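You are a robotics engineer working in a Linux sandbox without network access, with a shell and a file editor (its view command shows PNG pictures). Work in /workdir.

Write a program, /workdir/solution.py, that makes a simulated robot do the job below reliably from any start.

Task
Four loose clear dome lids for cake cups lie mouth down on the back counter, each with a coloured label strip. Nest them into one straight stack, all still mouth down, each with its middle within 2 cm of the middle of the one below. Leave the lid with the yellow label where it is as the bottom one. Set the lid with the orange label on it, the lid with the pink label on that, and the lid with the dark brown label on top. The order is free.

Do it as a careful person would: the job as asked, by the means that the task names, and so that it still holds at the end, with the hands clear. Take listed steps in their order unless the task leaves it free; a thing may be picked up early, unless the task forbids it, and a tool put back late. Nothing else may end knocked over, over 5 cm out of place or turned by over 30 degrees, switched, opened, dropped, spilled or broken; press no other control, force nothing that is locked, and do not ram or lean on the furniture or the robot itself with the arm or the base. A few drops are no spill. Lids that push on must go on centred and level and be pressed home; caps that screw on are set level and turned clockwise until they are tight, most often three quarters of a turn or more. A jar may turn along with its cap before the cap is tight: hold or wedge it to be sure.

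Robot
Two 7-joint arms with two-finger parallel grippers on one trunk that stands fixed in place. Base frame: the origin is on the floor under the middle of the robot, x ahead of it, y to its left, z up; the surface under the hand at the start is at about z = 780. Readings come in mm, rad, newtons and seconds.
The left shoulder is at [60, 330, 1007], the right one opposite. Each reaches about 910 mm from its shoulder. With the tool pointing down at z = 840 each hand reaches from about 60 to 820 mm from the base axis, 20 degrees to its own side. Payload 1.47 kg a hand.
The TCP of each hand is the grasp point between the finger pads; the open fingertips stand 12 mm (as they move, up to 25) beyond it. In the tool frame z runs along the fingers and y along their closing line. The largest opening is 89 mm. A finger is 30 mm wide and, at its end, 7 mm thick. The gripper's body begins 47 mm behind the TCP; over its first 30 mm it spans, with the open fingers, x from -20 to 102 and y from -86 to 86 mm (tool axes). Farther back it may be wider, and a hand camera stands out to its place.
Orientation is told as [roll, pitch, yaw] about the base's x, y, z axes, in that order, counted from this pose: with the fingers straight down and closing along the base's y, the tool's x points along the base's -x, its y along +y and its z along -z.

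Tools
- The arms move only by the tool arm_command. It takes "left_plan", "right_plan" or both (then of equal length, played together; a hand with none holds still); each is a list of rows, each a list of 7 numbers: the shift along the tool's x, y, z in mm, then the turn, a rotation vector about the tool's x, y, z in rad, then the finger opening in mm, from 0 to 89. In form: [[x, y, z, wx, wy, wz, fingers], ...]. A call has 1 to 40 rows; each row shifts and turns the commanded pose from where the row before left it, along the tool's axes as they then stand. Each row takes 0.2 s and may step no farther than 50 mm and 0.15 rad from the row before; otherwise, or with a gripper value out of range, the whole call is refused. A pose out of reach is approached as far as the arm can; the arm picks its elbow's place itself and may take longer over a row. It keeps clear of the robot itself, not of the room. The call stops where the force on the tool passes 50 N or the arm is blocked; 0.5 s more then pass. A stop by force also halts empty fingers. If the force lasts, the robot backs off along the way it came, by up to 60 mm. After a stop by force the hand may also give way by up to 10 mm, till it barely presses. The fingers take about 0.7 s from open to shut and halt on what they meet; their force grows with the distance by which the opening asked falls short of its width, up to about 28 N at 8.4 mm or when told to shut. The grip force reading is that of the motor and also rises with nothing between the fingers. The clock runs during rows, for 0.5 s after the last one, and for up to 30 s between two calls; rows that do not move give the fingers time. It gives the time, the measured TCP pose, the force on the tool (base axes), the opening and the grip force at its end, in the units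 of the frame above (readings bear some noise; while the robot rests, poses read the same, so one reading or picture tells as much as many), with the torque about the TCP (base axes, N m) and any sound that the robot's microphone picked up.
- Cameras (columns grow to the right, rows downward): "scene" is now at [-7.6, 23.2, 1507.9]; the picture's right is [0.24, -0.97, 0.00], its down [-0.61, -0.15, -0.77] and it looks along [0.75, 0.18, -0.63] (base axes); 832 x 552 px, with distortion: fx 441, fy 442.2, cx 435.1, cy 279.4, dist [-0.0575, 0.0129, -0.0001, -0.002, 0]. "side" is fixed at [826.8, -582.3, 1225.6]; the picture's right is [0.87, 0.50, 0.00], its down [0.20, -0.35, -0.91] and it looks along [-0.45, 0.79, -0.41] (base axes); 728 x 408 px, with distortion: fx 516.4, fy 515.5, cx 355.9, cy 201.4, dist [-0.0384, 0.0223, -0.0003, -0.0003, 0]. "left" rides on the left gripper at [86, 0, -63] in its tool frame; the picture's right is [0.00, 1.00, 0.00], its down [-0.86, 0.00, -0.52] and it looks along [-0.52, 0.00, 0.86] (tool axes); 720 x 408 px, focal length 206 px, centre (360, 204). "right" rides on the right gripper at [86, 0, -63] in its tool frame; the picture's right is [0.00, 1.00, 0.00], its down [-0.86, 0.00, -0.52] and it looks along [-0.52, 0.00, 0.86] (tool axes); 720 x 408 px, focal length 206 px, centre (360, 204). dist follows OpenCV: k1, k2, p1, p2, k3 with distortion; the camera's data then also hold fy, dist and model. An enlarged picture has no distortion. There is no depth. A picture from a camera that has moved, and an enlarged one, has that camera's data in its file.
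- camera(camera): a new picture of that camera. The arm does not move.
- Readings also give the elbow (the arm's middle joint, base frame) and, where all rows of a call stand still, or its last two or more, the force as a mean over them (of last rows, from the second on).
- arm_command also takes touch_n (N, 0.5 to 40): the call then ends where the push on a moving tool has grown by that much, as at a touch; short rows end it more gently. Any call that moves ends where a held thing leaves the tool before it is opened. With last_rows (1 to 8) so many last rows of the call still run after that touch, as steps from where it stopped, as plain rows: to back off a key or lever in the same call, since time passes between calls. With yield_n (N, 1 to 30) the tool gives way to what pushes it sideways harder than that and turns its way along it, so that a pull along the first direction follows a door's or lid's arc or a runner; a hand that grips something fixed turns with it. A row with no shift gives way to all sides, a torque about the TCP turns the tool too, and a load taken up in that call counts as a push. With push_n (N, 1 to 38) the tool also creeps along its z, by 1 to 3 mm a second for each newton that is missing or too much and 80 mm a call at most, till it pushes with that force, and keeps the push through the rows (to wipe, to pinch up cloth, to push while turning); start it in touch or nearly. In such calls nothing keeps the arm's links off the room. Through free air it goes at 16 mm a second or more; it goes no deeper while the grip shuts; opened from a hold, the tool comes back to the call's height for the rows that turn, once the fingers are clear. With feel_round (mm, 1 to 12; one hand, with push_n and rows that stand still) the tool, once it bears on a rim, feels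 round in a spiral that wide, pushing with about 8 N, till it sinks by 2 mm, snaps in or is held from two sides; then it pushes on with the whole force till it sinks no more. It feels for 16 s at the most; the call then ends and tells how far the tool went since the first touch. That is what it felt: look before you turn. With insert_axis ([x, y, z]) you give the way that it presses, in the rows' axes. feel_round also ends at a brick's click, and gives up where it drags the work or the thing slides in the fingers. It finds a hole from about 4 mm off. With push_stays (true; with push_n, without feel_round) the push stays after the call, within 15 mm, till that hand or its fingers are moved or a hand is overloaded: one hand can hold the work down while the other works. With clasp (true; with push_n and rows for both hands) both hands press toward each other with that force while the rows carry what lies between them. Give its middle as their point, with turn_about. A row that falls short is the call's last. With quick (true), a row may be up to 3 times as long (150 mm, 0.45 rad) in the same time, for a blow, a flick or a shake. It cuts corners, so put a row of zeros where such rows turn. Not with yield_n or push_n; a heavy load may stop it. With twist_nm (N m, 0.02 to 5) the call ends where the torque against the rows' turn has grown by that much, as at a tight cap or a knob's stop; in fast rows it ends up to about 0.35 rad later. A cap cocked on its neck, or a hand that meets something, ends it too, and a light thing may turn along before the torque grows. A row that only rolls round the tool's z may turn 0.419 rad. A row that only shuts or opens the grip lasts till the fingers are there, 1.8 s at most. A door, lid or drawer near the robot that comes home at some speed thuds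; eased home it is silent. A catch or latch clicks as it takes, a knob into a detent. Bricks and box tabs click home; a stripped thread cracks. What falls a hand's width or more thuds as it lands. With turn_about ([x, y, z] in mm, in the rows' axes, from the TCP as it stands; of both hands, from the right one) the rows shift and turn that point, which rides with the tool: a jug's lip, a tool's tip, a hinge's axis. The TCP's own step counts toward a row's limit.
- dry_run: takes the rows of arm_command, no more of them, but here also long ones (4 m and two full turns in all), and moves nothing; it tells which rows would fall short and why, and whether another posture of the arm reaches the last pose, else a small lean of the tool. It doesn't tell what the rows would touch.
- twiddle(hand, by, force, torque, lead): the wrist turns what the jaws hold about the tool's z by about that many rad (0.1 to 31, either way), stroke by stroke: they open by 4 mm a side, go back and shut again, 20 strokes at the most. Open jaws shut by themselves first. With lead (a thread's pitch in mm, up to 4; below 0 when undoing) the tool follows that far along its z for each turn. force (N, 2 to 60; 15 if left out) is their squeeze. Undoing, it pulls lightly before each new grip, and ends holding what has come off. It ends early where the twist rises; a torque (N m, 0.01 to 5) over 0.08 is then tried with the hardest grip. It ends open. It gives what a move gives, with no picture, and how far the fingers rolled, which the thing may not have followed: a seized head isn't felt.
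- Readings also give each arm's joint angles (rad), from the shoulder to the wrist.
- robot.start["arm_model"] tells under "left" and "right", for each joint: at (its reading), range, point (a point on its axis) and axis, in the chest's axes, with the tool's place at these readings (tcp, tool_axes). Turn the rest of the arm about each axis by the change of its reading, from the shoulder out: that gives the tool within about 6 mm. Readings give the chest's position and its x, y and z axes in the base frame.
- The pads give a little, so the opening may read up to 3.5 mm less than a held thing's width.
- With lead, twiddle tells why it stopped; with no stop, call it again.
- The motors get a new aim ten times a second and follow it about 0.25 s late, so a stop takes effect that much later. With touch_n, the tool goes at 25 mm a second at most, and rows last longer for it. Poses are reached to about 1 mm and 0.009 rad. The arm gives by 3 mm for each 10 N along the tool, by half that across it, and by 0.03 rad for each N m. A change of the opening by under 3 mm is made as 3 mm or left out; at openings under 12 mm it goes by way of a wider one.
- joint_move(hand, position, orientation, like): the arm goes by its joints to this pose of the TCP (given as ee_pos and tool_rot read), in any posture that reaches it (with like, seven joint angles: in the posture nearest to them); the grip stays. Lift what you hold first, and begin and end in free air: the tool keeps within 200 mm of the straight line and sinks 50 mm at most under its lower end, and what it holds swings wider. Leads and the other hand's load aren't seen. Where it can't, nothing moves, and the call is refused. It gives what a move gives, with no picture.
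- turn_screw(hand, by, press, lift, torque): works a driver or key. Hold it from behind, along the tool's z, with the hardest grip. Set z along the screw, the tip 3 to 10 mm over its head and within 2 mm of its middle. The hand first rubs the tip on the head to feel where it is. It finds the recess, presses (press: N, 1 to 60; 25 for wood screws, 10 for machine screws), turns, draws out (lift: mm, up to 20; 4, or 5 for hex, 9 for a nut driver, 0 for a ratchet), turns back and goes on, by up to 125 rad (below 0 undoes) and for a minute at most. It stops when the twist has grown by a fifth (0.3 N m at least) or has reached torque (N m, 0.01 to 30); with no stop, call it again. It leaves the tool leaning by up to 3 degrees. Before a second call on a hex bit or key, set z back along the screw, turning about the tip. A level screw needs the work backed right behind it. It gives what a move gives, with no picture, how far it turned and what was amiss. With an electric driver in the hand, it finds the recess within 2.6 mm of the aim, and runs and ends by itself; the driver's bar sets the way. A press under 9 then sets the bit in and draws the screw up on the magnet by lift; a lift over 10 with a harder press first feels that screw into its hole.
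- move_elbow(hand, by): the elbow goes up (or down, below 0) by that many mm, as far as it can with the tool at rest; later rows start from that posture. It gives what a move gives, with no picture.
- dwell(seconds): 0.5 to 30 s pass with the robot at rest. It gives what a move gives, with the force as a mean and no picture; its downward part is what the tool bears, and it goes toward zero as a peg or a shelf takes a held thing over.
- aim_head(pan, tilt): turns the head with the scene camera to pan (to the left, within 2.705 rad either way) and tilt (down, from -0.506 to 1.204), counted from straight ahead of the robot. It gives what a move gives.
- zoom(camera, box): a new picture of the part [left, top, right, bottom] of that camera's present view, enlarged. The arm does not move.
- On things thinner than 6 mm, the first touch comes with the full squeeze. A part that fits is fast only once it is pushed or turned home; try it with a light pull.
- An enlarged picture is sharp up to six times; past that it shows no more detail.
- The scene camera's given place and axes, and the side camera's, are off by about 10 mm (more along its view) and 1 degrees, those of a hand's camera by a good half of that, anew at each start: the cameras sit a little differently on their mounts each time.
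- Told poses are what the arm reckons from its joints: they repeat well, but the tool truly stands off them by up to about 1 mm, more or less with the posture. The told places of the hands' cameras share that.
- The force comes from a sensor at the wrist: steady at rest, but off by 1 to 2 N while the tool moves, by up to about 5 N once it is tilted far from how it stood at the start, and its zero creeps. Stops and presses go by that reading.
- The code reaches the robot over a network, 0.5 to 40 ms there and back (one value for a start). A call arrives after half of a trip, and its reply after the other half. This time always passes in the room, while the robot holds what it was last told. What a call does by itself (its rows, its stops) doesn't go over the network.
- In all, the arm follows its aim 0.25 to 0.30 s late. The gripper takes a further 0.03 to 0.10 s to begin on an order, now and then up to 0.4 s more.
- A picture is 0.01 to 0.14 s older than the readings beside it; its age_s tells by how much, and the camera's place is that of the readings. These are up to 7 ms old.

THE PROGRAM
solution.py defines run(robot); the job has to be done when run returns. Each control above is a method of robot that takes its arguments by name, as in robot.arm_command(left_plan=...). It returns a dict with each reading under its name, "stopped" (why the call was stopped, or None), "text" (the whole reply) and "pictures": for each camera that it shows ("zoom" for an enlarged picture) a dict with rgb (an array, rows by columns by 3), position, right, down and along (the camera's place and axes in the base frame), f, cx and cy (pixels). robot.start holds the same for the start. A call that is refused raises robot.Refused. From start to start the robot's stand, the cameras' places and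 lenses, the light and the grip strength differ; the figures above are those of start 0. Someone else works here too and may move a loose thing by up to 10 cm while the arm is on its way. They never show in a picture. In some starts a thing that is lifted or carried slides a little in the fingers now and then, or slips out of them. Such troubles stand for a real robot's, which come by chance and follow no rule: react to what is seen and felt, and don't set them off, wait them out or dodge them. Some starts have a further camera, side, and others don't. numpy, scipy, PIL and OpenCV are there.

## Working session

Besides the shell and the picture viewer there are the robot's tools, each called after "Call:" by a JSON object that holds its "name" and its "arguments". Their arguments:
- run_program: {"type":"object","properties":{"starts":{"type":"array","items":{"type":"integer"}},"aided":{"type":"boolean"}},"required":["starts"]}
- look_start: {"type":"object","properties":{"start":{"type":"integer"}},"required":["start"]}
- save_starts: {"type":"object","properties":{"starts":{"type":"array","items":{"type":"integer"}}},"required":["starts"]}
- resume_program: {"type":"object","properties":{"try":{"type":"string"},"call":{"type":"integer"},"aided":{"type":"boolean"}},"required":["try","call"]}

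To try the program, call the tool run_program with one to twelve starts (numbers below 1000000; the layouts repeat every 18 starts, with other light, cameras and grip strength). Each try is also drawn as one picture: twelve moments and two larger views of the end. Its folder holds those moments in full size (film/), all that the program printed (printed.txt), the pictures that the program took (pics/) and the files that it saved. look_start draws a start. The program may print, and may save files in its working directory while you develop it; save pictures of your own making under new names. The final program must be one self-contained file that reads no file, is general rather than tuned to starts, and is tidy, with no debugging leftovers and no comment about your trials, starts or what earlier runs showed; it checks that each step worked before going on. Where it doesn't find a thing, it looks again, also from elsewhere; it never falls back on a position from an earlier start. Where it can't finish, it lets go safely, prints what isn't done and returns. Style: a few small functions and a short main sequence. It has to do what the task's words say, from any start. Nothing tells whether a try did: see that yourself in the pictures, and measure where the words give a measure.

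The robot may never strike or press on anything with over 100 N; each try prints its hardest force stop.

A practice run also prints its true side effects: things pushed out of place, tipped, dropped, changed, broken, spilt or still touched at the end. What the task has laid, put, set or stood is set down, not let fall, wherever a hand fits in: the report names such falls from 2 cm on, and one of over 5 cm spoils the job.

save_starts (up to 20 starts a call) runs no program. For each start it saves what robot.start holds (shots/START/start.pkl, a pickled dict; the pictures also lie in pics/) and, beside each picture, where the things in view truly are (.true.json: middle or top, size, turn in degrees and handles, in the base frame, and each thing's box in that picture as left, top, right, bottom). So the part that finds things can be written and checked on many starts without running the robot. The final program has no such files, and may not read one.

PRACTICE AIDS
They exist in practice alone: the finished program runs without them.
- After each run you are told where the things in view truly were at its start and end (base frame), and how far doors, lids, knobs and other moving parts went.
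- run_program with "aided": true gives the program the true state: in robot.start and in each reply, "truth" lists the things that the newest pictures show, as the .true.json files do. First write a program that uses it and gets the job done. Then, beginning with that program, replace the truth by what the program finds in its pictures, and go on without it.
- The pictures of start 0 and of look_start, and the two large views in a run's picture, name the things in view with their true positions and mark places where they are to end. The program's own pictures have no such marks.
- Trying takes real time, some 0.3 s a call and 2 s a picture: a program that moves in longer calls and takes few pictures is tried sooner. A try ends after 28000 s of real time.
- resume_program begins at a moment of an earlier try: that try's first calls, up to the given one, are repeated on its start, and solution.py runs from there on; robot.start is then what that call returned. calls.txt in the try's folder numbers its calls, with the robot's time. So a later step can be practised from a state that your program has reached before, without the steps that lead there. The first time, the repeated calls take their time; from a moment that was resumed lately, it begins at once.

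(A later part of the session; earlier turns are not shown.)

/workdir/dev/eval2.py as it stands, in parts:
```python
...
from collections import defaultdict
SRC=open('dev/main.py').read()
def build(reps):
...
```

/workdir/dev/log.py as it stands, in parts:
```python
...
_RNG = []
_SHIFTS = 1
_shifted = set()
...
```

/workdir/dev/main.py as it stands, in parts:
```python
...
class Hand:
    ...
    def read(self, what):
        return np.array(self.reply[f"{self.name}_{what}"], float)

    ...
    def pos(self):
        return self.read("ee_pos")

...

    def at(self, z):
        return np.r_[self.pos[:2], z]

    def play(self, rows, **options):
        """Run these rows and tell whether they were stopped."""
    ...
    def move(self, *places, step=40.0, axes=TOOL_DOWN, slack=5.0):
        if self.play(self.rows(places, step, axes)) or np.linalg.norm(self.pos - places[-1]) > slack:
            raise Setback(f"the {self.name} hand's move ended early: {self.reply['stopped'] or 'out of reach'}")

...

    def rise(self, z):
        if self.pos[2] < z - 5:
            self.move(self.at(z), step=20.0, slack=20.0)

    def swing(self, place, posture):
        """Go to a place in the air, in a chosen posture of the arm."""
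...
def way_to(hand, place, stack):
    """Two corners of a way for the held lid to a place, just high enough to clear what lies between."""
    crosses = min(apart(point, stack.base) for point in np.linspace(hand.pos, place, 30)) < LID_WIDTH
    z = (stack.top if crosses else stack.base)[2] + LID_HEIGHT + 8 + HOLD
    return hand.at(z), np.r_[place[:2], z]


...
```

Call:
{"name": "run_program", "arguments": {"starts": [41,42,44,45,47,49], "aided": true}}

```text
start 41: the program ran to its end; ended at 274 s after 240 calls; force stops 0; side effects: none; picture: runs/037_start41/film.png
truly, at the start (base frame, mm): carrot dome lid middle [546.0, 216.0, 798.0], turned -90.0 degrees; confetti dome lid middle [544.0, 16.0, 798.0], turned -90.0 degrees; strawberries and cream dome lid middle [543.0, -184.0, 798.0], turned -90.0 degrees; smores dome lid middle [695.0, 116.0, 798.0], turned -90.0 degrees; top back counter drawer middle [637.0, 347.0, 674.0], slid to 0.0 (shut 0.0, open 475.0)
truly, at the end (base frame, mm): carrot dome lid middle [545.0, 16.0, 812.0], turned -90.0 degrees; confetti dome lid middle [545.0, 16.0, 798.0], turned -90.0 degrees; strawberries and cream dome lid middle [545.0, 16.0, 825.0], turned -90.0 degrees; smores dome lid middle [545.0, 16.0, 839.0], turned -90.0 degrees; top back counter drawer middle [637.0, 347.0, 674.0], slid to 0.0 (shut 0.0, open 475.0); teacher gift box middle [741.0, -566.0, 842.0], turned -90.0 degrees
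truly, parts that move: top back counter drawer slides from 0 (shut) to 475 (open) mm: 0 at the start, 0 to 0 on the way, 0 at the end; upper middle back counter drawer slides from 0 (shut) to 475 (open) mm: 0 at the start, 0 to 0 on the way, 0 at the end; lower middle back counter drawer slides from 0 (shut) to 475 (open) mm: 0 at the start, 0 to 0 on the way, 0 at the end; left gift cupboard door turns from 0 (shut) to 94 (open) degrees: 0 at the start, 0 to 0 on the way, 0 at the end
SHIFT 25 dir138 / > set_on / SHIFT 15 dir313 / Setback: the orange lid is not firmly in the fingers / > set_on / SHIFT 15 dir251 / Setback: the fingers missed the pink lid / > set_on / SHIFT 40 dir279 / SHIFT 100 dir300 / Setback: the left hand's move ended early: out of reach / Setback: the left hand's move ended early: out of reach / Setback: the left hand's move ended early: out of reach / Setback: the left hand's move ended early: out of reach / Setback: the left hand's move ended early: out of reach / Setback: the left hand's move ended early: out of reach / > set_on / SHIFT 100 dir290 / Setback: the stack is not where it was / > set_on / Done: the lids are nested.

start 42: the program ran to its end; ended at 292 s after 248 calls; force stops 0; side effects: none; picture: runs/037_start42/film.png
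truly, at the start (base frame, mm): carrot dome lid middle [553.0, 274.0, 798.0], turned -88.0 degrees; confetti dome lid middle [559.0, 74.0, 798.0], turned -88.0 degrees; strawberries and cream dome lid middle [565.0, -126.0, 798.0], turned -88.0 degrees; smores dome lid middle [706.0, 179.0, 798.0], turned -88.0 degrees
truly, at the end (base frame, mm): carrot dome lid middle [559.0, 74.0, 812.0], turned -88.0 degrees; confetti dome lid middle [559.0, 74.0, 798.0], turned -88.0 degrees; strawberries and cream dome lid middle [559.0, 74.0, 825.0], turned -88.0 degrees; smores dome lid middle [559.0, 74.0, 839.0], turned -88.0 degrees; top back counter drawer middle [639.0, 408.0, 674.0], slid to 0.0 (shut 0.0, open 475.0); teacher gift box middle [777.0, -501.0, 842.0], turned -88.0 degrees
truly, parts that move: top back counter drawer slides from 0 (shut) to 475 (open) mm: 0 at the start, 0 to 0 on the way, 0 at the end; upper middle back counter drawer slides from 0 (shut) to 475 (open) mm: 0 at the start, 0 to 0 on the way, 0 at the end; lower middle back counter drawer slides from 0 (shut) to 475 (open) mm: 0 at the start, 0 to 0 on the way, 0 at the end; left gift cupboard door turns from 0 (shut) to 94 (open) degrees: 0 at the start, 0 to 0 on the way, 0 at the end
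SHIFT 40 dir13 / Setback: the fingers missed the orange lid / > set_on / SHIFT 60 dir280 / Setback: the stack is not where it was / > set_on / SHIFT 40 dir48 / > set_on / SHIFT 100 dir43 / Setback: the pink lid is not firmly in the fingers / > set_on / SHIFT 25 dir230 / > set_on / SHIFT 25 dir150 / Setback: the brown lid is not firmly in the fingers / > set_on / Done: the lids are nested.

start 44: the program ran to its end; ended at 263 s after 236 calls; force stops 0; side effects: none; picture: runs/037_start44/film.png
truly, at the start (base frame, mm): carrot dome lid middle [492.0, 242.0, 798.0], turned -89.0 degrees; confetti dome lid middle [497.0, 42.0, 798.0], turned -89.0 degrees; strawberries and cream dome lid middle [501.0, -158.0, 798.0], turned -89.0 degrees; smores dome lid middle [645.0, 146.0, 798.0], turned -89.0 degrees
truly, at the end (base frame, mm): carrot dome lid middle [497.0, 42.0, 812.0], turned -89.0 degrees; confetti dome lid middle [497.0, 42.0, 798.0], turned -89.0 degrees; strawberries and cream dome lid middle [497.0, 42.0, 825.0], turned -89.0 degrees; smores dome lid middle [497.0, 42.0, 839.0], turned -89.0 degrees; top back counter drawer middle [580.0, 375.0, 674.0], slid to 0.0 (shut 0.0, open 475.0); teacher gift box middle [709.0, -534.0, 842.0], turned -89.0 degrees
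truly, parts that move: top back counter drawer slides from 0 (shut) to 475 (open) mm: 0 at the start, 0 to 0 on the way, 0 at the end; upper middle back counter drawer slides from 0 (shut) to 475 (open) mm: 0 at the start, 0 to 0 on the way, 0 at the end; lower middle back counter drawer slides from 0 (shut) to 475 (open) mm: 0 at the start, 0 to 0 on the way, 0 at the end; left gift cupboard door turns from 0 (shut) to 94 (open) degrees: 0 at the start, 0 to 0 on the way, 0 at the end
SHIFT 15 dir109 / Setback: the fingers missed the orange lid / > set_on / SHIFT 40 dir236 / Setback: the stack is not where it was / > set_on / SHIFT 25 dir333 / Setback: the fingers missed the pink lid / > set_on / SHIFT 25 dir275 / SHIFT 40 dir301 / Setback: the fingers missed the brown lid / > set_on / SHIFT 15 dir95 / Done: the lids are nested.

start 45: the program ran to its end; ended at 265 s after 237 calls; force stops 0; side effects: none; picture: runs/037_start45/film.png
truly, at the start (base frame, mm): carrot dome lid middle [491.0, 185.0, 798.0], turned -90.0 degrees; confetti dome lid middle [490.0, -15.0, 798.0], turned -90.0 degrees; strawberries and cream dome lid middle [489.0, -215.0, 798.0], turned -90.0 degrees; smores dome lid middle [640.0, 84.0, 798.0], turned -90.0 degrees; top back counter drawer middle [582.0, 315.0, 674.0], slid to 0.0 (shut 0.0, open 475.0); dotted jumbo gift mug middle [840.0, 173.0, 948.0], turned -125.0 degrees
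truly, at the end (base frame, mm): carrot dome lid middle [490.0, -15.0, 812.0], turned -90.0 degrees; confetti dome lid middle [490.0, -15.0, 798.0], turned -90.0 degrees; strawberries and cream dome lid middle [490.0, -15.0, 825.0], turned -90.0 degrees; smores dome lid middle [490.0, -15.0, 839.0], turned -90.0 degrees; top back counter drawer middle [582.0, 315.0, 674.0], slid to 0.0 (shut 0.0, open 475.0); teacher gift box middle [687.0, -598.0, 842.0], turned -90.0 degrees; wide gift box middle [593.0, 729.0, 945.0], turned -86.0 degrees
truly, parts that move: top back counter drawer slides from 0 (shut) to 475 (open) mm: 0 at the start, 0 to 0 on the way, 0 at the end; upper middle back counter drawer slides from 0 (shut) to 475 (open) mm: 0 at the start, 0 to 0 on the way, 0 at the end; lower middle back counter drawer slides from 0 (shut) to 475 (open) mm: 0 at the start, 0 to 0 on the way, 0 at the end; left gift cupboard door turns from 0 (shut) to 94 (open) degrees: 0 at the start, 0 to 0 on the way, 0 at the end
SHIFT 60 dir117 / Setback: the fingers missed the orange lid / > set_on / SHIFT 15 dir183 / SHIFT 40 dir171 / Setback: the fingers missed the pink lid / > set_on / SHIFT 100 dir113 / Setback: the stack is not where it was / > set_on / SHIFT 60 dir193 / Setback: no lid is felt under the fingers / > set_on / SHIFT 15 dir238 / Done: the lids are nested.

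start 47: the program ran to its end; ended at 254 s after 226 calls; force stops 0; side effects: none; picture: runs/037_start47/film.png
truly, at the start (base frame, mm): carrot dome lid middle [509.0, 238.0, 798.0], turned -87.0 degrees; confetti dome lid middle [519.0, 38.0, 798.0], turned -87.0 degrees; strawberries and cream dome lid middle [530.0, -161.0, 798.0], turned -87.0 degrees; smores dome lid middle [664.0, 146.0, 798.0], turned -87.0 degrees
truly, at the end (base frame, mm): carrot dome lid middle [519.0, 38.0, 812.0], turned -87.0 degrees; confetti dome lid middle [519.0, 38.0, 798.0], turned -87.0 degrees; strawberries and cream dome lid middle [519.0, 38.0, 825.0], turned -87.0 degrees; smores dome lid middle [519.0, 38.0, 839.0], turned -87.0 degrees; top back counter drawer middle [593.0, 373.0, 674.0], slid to 0.0 (shut 0.0, open 475.0); teacher gift box middle [749.0, -532.0, 842.0], turned -87.0 degrees
truly, parts that move: top back counter drawer slides from 0 (shut) to 475 (open) mm: 0 at the start, 0 to 0 on the way, 0 at the end; upper middle back counter drawer slides from 0 (shut) to 475 (open) mm: 0 at the start, 0 to 0 on the way, 0 at the end; lower middle back counter drawer slides from 0 (shut) to 475 (open) mm: 0 at the start, 0 to 0 on the way, 0 at the end; left gift cupboard door turns from 0 (shut) to 94 (open) degrees: 0 at the start, 0 to 0 on the way, 0 at the end
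SHIFT 60 dir357 / Setback: no lid is felt under the fingers / > set_on / SHIFT 25 dir299 / SHIFT 15 dir110 / Setback: the fingers missed the pink lid / > set_on / SHIFT 25 dir244 / SHIFT 25 dir178 / > set_on / SHIFT 100 dir97 / Setback: the brown lid is not firmly in the fingers / > set_on / Done: the lids are nested.

start 49: the program ran to its end; ended at 308 s after 275 calls; force stops 0; side effects: none; picture: runs/037_start49/film.png
truly, at the start (base frame, mm): carrot dome lid middle [511.0, 235.0, 798.0], turned -91.0 degrees; confetti dome lid middle [508.0, 35.0, 798.0], turned -91.0 degrees; strawberries and cream dome lid middle [505.0, -165.0, 798.0], turned -91.0 degrees; smores dome lid middle [660.0, 132.0, 798.0], turned -91.0 degrees
truly, at the end (base frame, mm): carrot dome lid middle [508.0, 34.0, 812.0], turned -91.0 degrees; confetti dome lid middle [508.0, 34.0, 798.0], turned -91.0 degrees; strawberries and cream dome lid middle [508.0, 34.0, 825.0], turned -91.0 degrees; smores dome lid middle [508.0, 34.0, 839.0], turned -91.0 degrees; teacher gift box middle [700.0, -549.0, 842.0], turned -91.0 degrees; top back counter drawer middle [603.0, 364.0, 674.0], slid to 0.0 (shut 0.0, open 475.0)
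truly, parts that move: top back counter drawer slides from 0 (shut) to 475 (open) mm: 0 at the start, 0 to 0 on the way, 0 at the end; upper middle back counter drawer slides from 0 (shut) to 475 (open) mm: 0 at the start, 0 to 0 on the way, 0 at the end; lower middle back counter drawer slides from 0 (shut) to 475 (open) mm: 0 at the start, 0 to 0 on the way, 0 at the end; left gift cupboard door turns from 0 (shut) to 94 (open) degrees: 0 at the start, 0 to 0 on the way, 0 at the end
SHIFT 60 dir281 / Setback: no lid is felt under the fingers / > set_on / SHIFT 100 dir302 / Setback: the stack is not where it was / > set_on / SHIFT 40 dir346 / Setback: the fingers missed the pink lid / > set_on / SHIFT 15 dir185 / SHIFT 25 dir59 / Setback: the fingers missed the brown lid / > set_on / SHIFT 40 dir17 / Setback: the stack is not where it was / > set_on / Done: the lids are nested.
```

```bash
cd /workdir && awk '/SHIFT 100 dir300/{p=1} p' runs/037_start41/log.txt | grep -v "zoom\|aim_head" | head -70 | cut -c1-150
```

```text
SHIFT 100 dir300
157 t180.2 arm_c l [725.6, 76.4, 880.6] op77.5 gf0.1 Fz-0.5  
158 t180.9 arm_c l [725.7, 76.6, 880.8] op77.5 gf0.1 Fz-0.4  
Setback: the left hand's move ended early: out of reach
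159 t181.8 arm_c l [724.4, 77.0, 898.4] op77.5 gf0.0 Fz0.0  
Setback: the left hand's move ended early: out of reach
160 t183.3 arm_c l [722.4, 78.2, 907.0] op77.5 gf0.0 Fz-0.2  
Setback: the left hand's move ended early: out of reach
161 t184.1 arm_c l [720.5, 78.9, 912.8] op77.5 gf0.1 Fz0.1  
Setback: the left hand's move ended early: out of reach
162 t184.8 arm_c l [719.6, 79.3, 920.5] op77.5 gf0.0 Fz-0.6  
Setback: the left hand's move ended early: out of reach
163 t185.6 arm_c l [717.8, 80.6, 928.7] op77.5 gf0.0 Fz-0.1  
Setback: the left hand's move ended early: out of reach
164 t186.6 arm_c l [716.7, 80.3, 933.3] op77.5 gf0.0 Fz-0.4  
165 t189.6 joint l [379.3, 399.8, 999.9] op77.5 gf0.0 Fz0.1  
   FIND search brown [699.5 115.1 778.2] tilt 0.0 m 0.93 ERR [ 4.5 -0.9 -1.8] true tilt 0
168 t193.3 joint l [530.3, 101.6, 949.9] op77.5 gf0.0 Fz-0.2  
169 t196.0 arm_c l [699.0, 78.8, 904.6] op77.5 gf0.0 Fz0.1  
171 t197.4 arm_c l [699.2, 149.8, 905.1] op77.5 gf0.0 Fz0.0  
   FIND two brown [696.4 115.5 782.5] tilt 0.8 m 0.96 ERR [ 1.2 -0.5  2.5] true tilt 0
173 t199.8 arm_c l [544.4, -19.0, 905.6] op77.5 gf0.0 Fz0.2  
175 t201.2 arm_c l [545.3, 51.4, 904.8] op77.5 gf0.1 Fz-0.1  
   FIND two pink [544.8  16.3 807.7] tilt 1.1 m 0.96 ERR [0.2 0.2 0.7] true tilt 0
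177 t203.2 arm_c l [696.2, 80.0, 905.5] op77.5 gf0.1 Fz-0.1  
179 t204.6 arm_c l [696.6, 151.1, 904.0] op77.5 gf0.1 Fz0.0  
   FIND two brown [696.6 115.9 781.3] tilt 0.4 m 0.97 ERR [ 1.5 -0.2  1.3] true tilt 0
181 t205.8 arm_c l [697.2, 115.0, 869.0] op77.5 gf0.0 Fz0.0  
182 t207.2 arm_c l [696.2, 116.3, 850.5] op39.6 gf0.0 Fz0.1  
183 t209.2 arm_c l [696.7, 117.0, 841.5] op40.0 gf0.2 Fz-0.4 stopped in row 8 (left hand): TOUCH 
184 t209.9 arm_c l [695.9, 116.5, 847.0] op39.6 gf0.0 Fz0.1  
185 t211.1 arm_c l [695.9, 116.5, 847.0] op77.5 gf0.1 Fz-0.1  
186 t212.2 arm_c l [696.4, 116.5, 833.3] op77.5 gf0.0 Fz0.1  
187 t214.9 arm_c l [697.3, 115.7, 836.9] op52.4 gf9.4 Fz6.0  
188 t215.6 arm_c l [697.2, 115.7, 837.2] op50.4 gf10.7 Fz3.9  
> set_on
SHIFT 100 dir290
189 t217.5 arm_c l [579.6, 109.9, 877.8] op49.9 gf7.4 Fz-0.1  brown:(577, 111, 821, 0, 1)
   FIND held brown [578.3 109.1 821.9] tilt 0.1 m 0.93 ERR [ 1.3 -1.9  0.9] true tilt 1
   FIND side pink None (545.0, 16.0, 807.0, 0.0, 0)
192 t219.4 arm_c l [696.4, 115.7, 879.8] op49.9 gf7.4 Fz0.3  brown:(695, 116, 822, -4, 0)
193 t220.9 arm_c l [696.8, 116.3, 845.4] op46.4 gf0.1 Fz0.3 stopped in row 3 (left hand): the held thing left the tool; the commanded pose is now the 
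194 t222.0 arm_c l [696.8, 116.3, 845.4] op78.5 gf0.0 Fz0.1  
Setback: the stack is not where it was
195 t223.8 arm_c l [696.7, 116.4, 949.4] op78.5 gf0.1 Fz-0.4  
196 t226.3 joint l [379.5, 400.4, 999.7] op78.5 gf0.1 Fz-0.2  
   FIND search brown [700.9 121.5 779.9] tilt 0.0 m 0.88 ERR [ 1.9 -1.5 -0.1] true tilt 0
199 t230.1 joint l [529.8, 100.7, 950.7] op78.5 gf0.1 Fz-0.2  
200 t232.8 arm_c l [700.8, 84.7, 904.5] op78.5 gf0.0 Fz-0.1  
202 t234.2 arm_c l [700.4, 156.8, 904.6] op78.5 gf0.1 Fz-0.3  
   FIND two brown [700.  122.9 781.8] tilt 0.5 m 0.97 ERR [ 0.9 -0.2  1.8] true tilt 0
204 t236.7 arm_c l [580.5, -47.0, 905.1] op78.5 gf0.1 Fz0.1  
206 t238.0 arm_c l [579.5, 24.1, 904.7] op78.5 gf0.2 Fz-0.2  
   FIND two pink [544.4  18.4 807.9] tilt 2.8 m 0.95 ERR [-0.1  1.6  0.8] true tilt 0
208 t239.7 arm_c l [546.7, -19.9, 904.8] op78.5 gf0.1 Fz-0.1  
210 t241.1 arm_c l [545.9, 50.8, 904.6] op78.5 gf0.1 Fz-0.1  
   FIND two pink [545.1  16.1 807.8] tilt 1.1 m 0.97 ERR [0.4 0.  0.8] true tilt 0
212 t243.1 arm_c l [699.8, 87.0, 905.1] op78.5 gf0.0 Fz0.5  
214 t244.5 arm_c l [700.4, 158.1, 905.2] op78.5 gf0.1 Fz0.3  
   FIND two brown [700.1 123.1 781.2] tilt 0.6 m 0.97 ERR [ 1.  -0.1  1.2] true tilt 0
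216 t245.7 arm_c l [700.3, 123.1, 867.6] op78.5 gf0.1 Fz0.1  
217 t247.1 arm_c l [699.1, 122.9, 849.9] op40.4 gf0.1 Fz0.1  
218 t249.2 arm_c l [699.9, 122.8, 841.9] op40.4 gf0.1 Fz0.6 stopped in row 8 (left hand): TOUCH 
219 t249.9 arm_c l [700.7, 123.5, 847.4] op40.4 gf0.1 Fz-0.2  
220 t251.0 arm_c l [700.5, 123.0, 847.4] op78.5 gf0.0 Fz0.1  
221 t252.2 arm_c l [700.1, 123.6, 833.4] op78.5 gf0.2 Fz0.1  
222 t255.1 arm_c l [700.4, 123.8, 836.7] op53.2 gf9.0 Fz4.2  
223 t255.9 arm_c l [700.1, 123.2, 836.9] op50.9 gf10.3 Fz6.2  
> set_on
224 t258.2 arm_c l [545.1, 137.6, 878.3] op50.4 gf9.3 Fz0.0  brown:(543, 138, 822, -1, 0)
```

```bash
cd /workdir && python - <<'E'
s=open('dev/main.py').read()
def rep(a,b):
    global s
    assert s.count(a)==1,a
    s=s.replace(a,b)
rep('''    def rise(self, z):
        if self.pos[2] < z - 5:
            self.move(self.at(z), step=20.0, slack=20.0)
''','''    def rise(self, z):
        """Go up to a height, drawing back a little so as to stay within reach."""
        if self.pos[2] < z - 5:
            self.move(self.pos + (z - self.pos[2]) * np.array([-0.4, 0, 1]), step=20.0, slack=20.0)
''')
rep('''    def at(self, z):
        return np.r_[self.pos[:2], z]

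''','')
rep("return hand.at(z), np.r_[place[:2], z]","return np.r_[hand.pos[:2], z], np.r_[place[:2], z]")
open('dev/main.py','w').write(s)
l=open('dev/log.py').read().replace('_SHIFTS = 1','_SHIFTS = 0').replace('hand.at(z)','np.r_[hand.pos[:2], z]')
open('dev/log.py','w').write(l)
E
awk '{ if (length($0)>112) print FILENAME": "FNR": "length($0) }' dev/main.py; wc -l dev/main.py; python -m pyflakes dev/main.py 2>&1 | head; cat dev/main.py dev/log.py > solution.py && python -c "import solution"
```

```text
dev/main.py: 129: 113
dev/main.py: 202: 113
dev/main.py: 304: 115
572 dev/main.py
python3.13: No module named pyflakes
```

Call:
{"name": "run_program", "arguments": {"starts": [78,79,80,81,83,85,87,89]}}

```text
start 78: the program ran to its end; ended at 168 s after 152 calls; force stops 0; side effects: none; picture: runs/038_start78/film.png
truly, at the start (base frame, mm): carrot dome lid middle [553.0, 274.0, 798.0], turned -88.0 degrees; confetti dome lid middle [559.0, 74.0, 798.0], turned -88.0 degrees; strawberries and cream dome lid middle [565.0, -126.0, 798.0], turned -88.0 degrees; smores dome lid middle [706.0, 179.0, 798.0], turned -88.0 degrees
truly, at the end (base frame, mm): carrot dome lid middle [559.0, 74.0, 812.0], turned -88.0 degrees; confetti dome lid middle [559.0, 74.0, 798.0], turned -88.0 degrees; strawberries and cream dome lid middle [559.0, 74.0, 825.0], turned -88.0 degrees; smores dome lid middle [559.0, 74.0, 839.0], turned -88.0 degrees; top back counter drawer middle [639.0, 408.0, 674.0], slid to 0.0 (shut 0.0, open 475.0); teacher gift box middle [777.0, -501.0, 842.0], turned -88.0 degrees
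truly, parts that move: top back counter drawer slides from 0 (shut) to 475 (open) mm: 0 at the start, 0 to 0 on the way, 0 at the end; upper middle back counter drawer slides from 0 (shut) to 475 (open) mm: 0 at the start, 0 to 0 on the way, 0 at the end; lower middle back counter drawer slides from 0 (shut) to 475 (open) mm: 0 at the start, 0 to 0 on the way, 0 at the end; left gift cupboard door turns from 0 (shut) to 94 (open) degrees: 0 at the start, 0 to 0 on the way, 0 at the end
> set_on / > set_on / Setback: the right  row 5 (right hand): the held thing left the tool; the commanded pose i / > set_on / > set_on / Done: the lids are nested.

start 79: the program ran to its end; ended at 143 s after 125 calls; force stops 0; side effects: none; picture: runs/038_start79/film.png
truly, at the start (base frame, mm): carrot dome lid middle [472.0, 223.0, 798.0], turned -85.0 degrees; confetti dome lid middle [491.0, 23.0, 798.0], turned -85.0 degrees; strawberries and cream dome lid middle [510.0, -176.0, 798.0], turned -85.0 degrees; smores dome lid middle [631.0, 137.0, 798.0], turned -85.0 degrees; dotted jumbo gift mug middle [821.0, 245.0, 948.0], turned -120.0 degrees; top back counter drawer middle [550.0, 361.0, 674.0], slid to 0.0 (shut 0.0, open 475.0)
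truly, at the end (base frame, mm): carrot dome lid middle [491.0, 23.0, 812.0], turned -85.0 degrees; confetti dome lid middle [491.0, 23.0, 798.0], turned -85.0 degrees; strawberries and cream dome lid middle [491.0, 23.0, 825.0], turned -85.0 degrees; smores dome lid middle [491.0, 23.0, 839.0], turned -85.0 degrees; top back counter drawer middle [550.0, 361.0, 674.0], slid to 0.0 (shut 0.0, open 475.0); teacher gift box middle [744.0, -536.0, 842.0], turned -85.0 degrees; wide gift box middle [521.0, 774.0, 945.0], turned -81.0 degrees; dotted jumbo gift mug middle [821.0, 411.0, 948.0], turned -70.0 degrees
truly, parts that move: top back counter drawer slides from 0 (shut) to 475 (open) mm: 0 at the start, 0 to 0 on the way, 0 at the end; upper middle back counter drawer slides from 0 (shut) to 475 (open) mm: 0 at the start, 0 to 0 on the way, 0 at the end; lower middle back counter drawer slides from 0 (shut) to 475 (open) mm: 0 at the start, 0 to 0 on the way, 0 at the end; left gift cupboard door turns from 0 (shut) to 94 (open) degrees: 0 at the start, 0 to 0 on the way, 0 at the end
> set_on / > set_on / > set_on / Done: the lids are nested.

start 80: the program ran to its end; ended at 166 s after 155 calls; force stops 0; side effects: none; picture: runs/038_start80/film.png
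truly, at the start (base frame, mm): carrot dome lid middle [492.0, 242.0, 798.0], turned -89.0 degrees; confetti dome lid middle [497.0, 42.0, 798.0], turned -89.0 degrees; strawberries and cream dome lid middle [501.0, -158.0, 798.0], turned -89.0 degrees; smores dome lid middle [645.0, 146.0, 798.0], turned -89.0 degrees; top back counter drawer middle [580.0, 375.0, 674.0], slid to 0.0 (shut 0.0, open 475.0); dotted jumbo gift mug middle [842.0, 240.0, 948.0], turned -124.0 degrees
truly, at the end (base frame, mm): carrot dome lid middle [497.0, 41.0, 812.0], turned -89.0 degrees; confetti dome lid middle [497.0, 41.0, 798.0], turned -89.0 degrees; strawberries and cream dome lid middle [497.0, 41.0, 825.0], turned -89.0 degrees; smores dome lid middle [497.0, 41.0, 839.0], turned -89.0 degrees; top back counter drawer middle [580.0, 375.0, 674.0], slid to 0.0 (shut 0.0, open 475.0); teacher gift box middle [709.0, -534.0, 842.0], turned -89.0 degrees
truly, parts that move: top back counter drawer slides from 0 (shut) to 475 (open) mm: 0 at the start, 0 to 0 on the way, 0 at the end; upper middle back counter drawer slides from 0 (shut) to 475 (open) mm: 0 at the start, 0 to 0 on the way, 0 at the end; lower middle back counter drawer slides from 0 (shut) to 475 (open) mm: 0 at the start, 0 to 0 on the way, 0 at the end; left gift cupboard door turns from 0 (shut) to 94 (open) degrees: 0 at the start, 0 to 0 on the way, 0 at the end
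> set_on / > set_on / > set_on / Setback: the left  row 4 (left hand): the held thing left the tool; the commanded pose is  / > set_on / Done: the lids are nested.

start 81: the program ran to its end; ended at 139 s after 125 calls; force stops 0; side effects: none; picture: runs/038_start81/film.png
truly, at the start (base frame, mm): carrot dome lid middle [491.0, 185.0, 798.0], turned -90.0 degrees; confetti dome lid middle [490.0, -15.0, 798.0], turned -90.0 degrees; strawberries and cream dome lid middle [489.0, -215.0, 798.0], turned -90.0 degrees; smores dome lid middle [640.0, 84.0, 798.0], turned -90.0 degrees
truly, at the end (base frame, mm): carrot dome lid middle [490.0, -15.0, 812.0], turned -90.0 degrees; confetti dome lid middle [490.0, -15.0, 798.0], turned -90.0 degrees; strawberries and cream dome lid middle [490.0, -15.0, 825.0], turned -90.0 degrees; smores dome lid middle [490.0, -15.0, 839.0], turned -90.0 degrees; top back counter drawer middle [582.0, 315.0, 674.0], slid to 0.0 (shut 0.0, open 475.0); teacher gift box middle [687.0, -598.0, 842.0], turned -90.0 degrees; wide gift box middle [593.0, 729.0, 945.0], turned -86.0 degrees
truly, parts that move: top back counter drawer slides from 0 (shut) to 475 (open) mm: 0 at the start, 0 to 0 on the way, 0 at the end; upper middle back counter drawer slides from 0 (shut) to 475 (open) mm: 0 at the start, 0 to 0 on the way, 0 at the end; lower middle back counter drawer slides from 0 (shut) to 475 (open) mm: 0 at the start, 0 to 0 on the way, 0 at the end; left gift cupboard door turns from 0 (shut) to 94 (open) degrees: 0 at the start, 0 to 0 on the way, 0 at the end
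> set_on / > set_on / > set_on / Done: the lids are nested.

start 83: the program ran to its end; ended at 144 s after 125 calls; force stops 0; side effects: none; picture: runs/038_start83/film.png
truly, at the start (base frame, mm): carrot dome lid middle [509.0, 238.0, 798.0], turned -87.0 degrees; confetti dome lid middle [519.0, 38.0, 798.0], turned -87.0 degrees; strawberries and cream dome lid middle [530.0, -161.0, 798.0], turned -87.0 degrees; smores dome lid middle [664.0, 146.0, 798.0], turned -87.0 degrees
truly, at the end (base frame, mm): carrot dome lid middle [519.0, 38.0, 812.0], turned -87.0 degrees; confetti dome lid middle [519.0, 38.0, 798.0], turned -87.0 degrees; strawberries and cream dome lid middle [519.0, 38.0, 825.0], turned -87.0 degrees; smores dome lid middle [519.0, 38.0, 839.0], turned -87.0 degrees; top back counter drawer middle [593.0, 373.0, 674.0], slid to 0.0 (shut 0.0, open 475.0); teacher gift box middle [749.0, -532.0, 842.0], turned -87.0 degrees
truly, parts that move: top back counter drawer slides from 0 (shut) to 475 (open) mm: 0 at the start, 0 to 0 on the way, 0 at the end; upper middle back counter drawer slides from 0 (shut) to 475 (open) mm: 0 at the start, 0 to 0 on the way, 0 at the end; lower middle back counter drawer slides from 0 (shut) to 475 (open) mm: 0 at the start, 0 to 0 on the way, 0 at the end; left gift cupboard door turns from 0 (shut) to 94 (open) degrees: 0 at the start, 0 to 0 on the way, 0 at the end
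> set_on / > set_on / > set_on / Done: the lids are nested.

start 85: the program ran to its end; ended at 142 s after 125 calls; force stops 0; side effects: none; picture: runs/038_start85/film.png
truly, at the start (base frame, mm): carrot dome lid middle [511.0, 235.0, 798.0], turned -91.0 degrees; confetti dome lid middle [508.0, 35.0, 798.0], turned -91.0 degrees; strawberries and cream dome lid middle [505.0, -165.0, 798.0], turned -91.0 degrees; smores dome lid middle [660.0, 132.0, 798.0], turned -91.0 degrees; top back counter drawer middle [603.0, 364.0, 674.0], slid to 0.0 (shut 0.0, open 475.0); dotted jumbo gift mug middle [860.0, 219.0, 948.0], turned -126.0 degrees; dotted jumbo gift mug middle [878.0, 384.0, 948.0], turned -76.0 degrees
truly, at the end (base frame, mm): carrot dome lid middle [508.0, 35.0, 812.0], turned -91.0 degrees; confetti dome lid middle [508.0, 35.0, 798.0], turned -91.0 degrees; strawberries and cream dome lid middle [508.0, 35.0, 825.0], turned -91.0 degrees; smores dome lid middle [508.0, 35.0, 839.0], turned -91.0 degrees; teacher gift box middle [700.0, -549.0, 842.0], turned -91.0 degrees; top back counter drawer middle [603.0, 364.0, 674.0], slid to 0.0 (shut 0.0, open 475.0)
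truly, parts that move: top back counter drawer slides from 0 (shut) to 475 (open) mm: 0 at the start, 0 to 0 on the way, 0 at the end; upper middle back counter drawer slides from 0 (shut) to 475 (open) mm: 0 at the start, 0 to 0 on the way, 0 at the end; lower middle back counter drawer slides from 0 (shut) to 475 (open) mm: 0 at the start, 0 to 0 on the way, 0 at the end; left gift cupboard door turns from 0 (shut) to 94 (open) degrees: 0 at the start, 0 to 0 on the way, 0 at the end
> set_on / > set_on / > set_on / Done: the lids are nested.

start 87: the program ran to its end; ended at 139 s after 125 calls; force stops 0; side effects: none; picture: runs/038_start87/film.png
truly, at the start (base frame, mm): carrot dome lid middle [564.0, 161.0, 798.0], turned -97.0 degrees; confetti dome lid middle [540.0, -37.0, 798.0], turned -97.0 degrees; strawberries and cream dome lid middle [517.0, -236.0, 798.0], turned -97.0 degrees; smores dome lid middle [701.0, 44.0, 798.0], turned -97.0 degrees; dotted jumbo gift mug middle [889.0, -129.0, 948.0], turned -107.0 degrees; dotted jumbo gift mug middle [869.0, -383.0, 948.0], turned -77.0 degrees
truly, at the end (base frame, mm): carrot dome lid middle [540.0, -38.0, 812.0], turned -97.0 degrees; confetti dome lid middle [540.0, -38.0, 798.0], turned -97.0 degrees; strawberries and cream dome lid middle [540.0, -38.0, 825.0], turned -97.0 degrees; smores dome lid middle [540.0, -38.0, 839.0], turned -97.0 degrees; teacher gift box middle [672.0, -638.0, 842.0], turned -97.0 degrees
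truly, parts that move: top back counter drawer slides from 0 (shut) to 475 (open) mm: 0 at the start, 0 to 0 on the way, 0 at the end; upper middle back counter drawer slides from 0 (shut) to 475 (open) mm: 0 at the start, 0 to 0 on the way, 0 at the end; lower middle back counter drawer slides from 0 (shut) to 475 (open) mm: 0 at the start, 0 to 0 on the way, 0 at the end; left gift cupboard door turns from 0 (shut) to 94 (open) degrees: 0 at the start, 0 to 0 on the way, 0 at the end
> set_on / > set_on / > set_on / Done: the lids are nested.

start 89: the program ran to its end; ended at 137 s after 125 calls; force stops 0; side effects: none; picture: runs/038_start89/film.png
truly, at the start (base frame, mm): carrot dome lid middle [511.0, 302.0, 798.0], turned -84.0 degrees; confetti dome lid middle [533.0, 103.0, 798.0], turned -84.0 degrees; strawberries and cream dome lid middle [555.0, -95.0, 798.0], turned -84.0 degrees; smores dome lid middle [671.0, 219.0, 798.0], turned -84.0 degrees; top back counter drawer middle [587.0, 442.0, 674.0], slid to 0.0 (shut 0.0, open 475.0); dotted jumbo gift mug middle [860.0, 330.0, 948.0], turned -119.0 degrees
truly, at the end (base frame, mm): carrot dome lid middle [533.0, 103.0, 812.0], turned -84.0 degrees; confetti dome lid middle [533.0, 103.0, 798.0], turned -84.0 degrees; strawberries and cream dome lid middle [533.0, 103.0, 825.0], turned -84.0 degrees; smores dome lid middle [533.0, 103.0, 839.0], turned -84.0 degrees; top back counter drawer middle [587.0, 442.0, 674.0], slid to 0.0 (shut 0.0, open 475.0); teacher gift box middle [796.0, -453.0, 842.0], turned -84.0 degrees
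truly, parts that move: top back counter drawer slides from 0 (shut) to 475 (open) mm: 0 at the start, 0 to 0 on the way, 0 at the end; upper middle back counter drawer slides from 0 (shut) to 475 (open) mm: 0 at the start, 0 to 0 on the way, 0 at the end; lower middle back counter drawer slides from 0 (shut) to 475 (open) mm: 0 at the start, 0 to 0 on the way, 0 at the end; left gift cupboard door turns from 0 (shut) to 94 (open) degrees: 0 at the start, 0 to 0 on the way, 0 at the end
> set_on / > set_on / > set_on / Done: the lids are nested.
```

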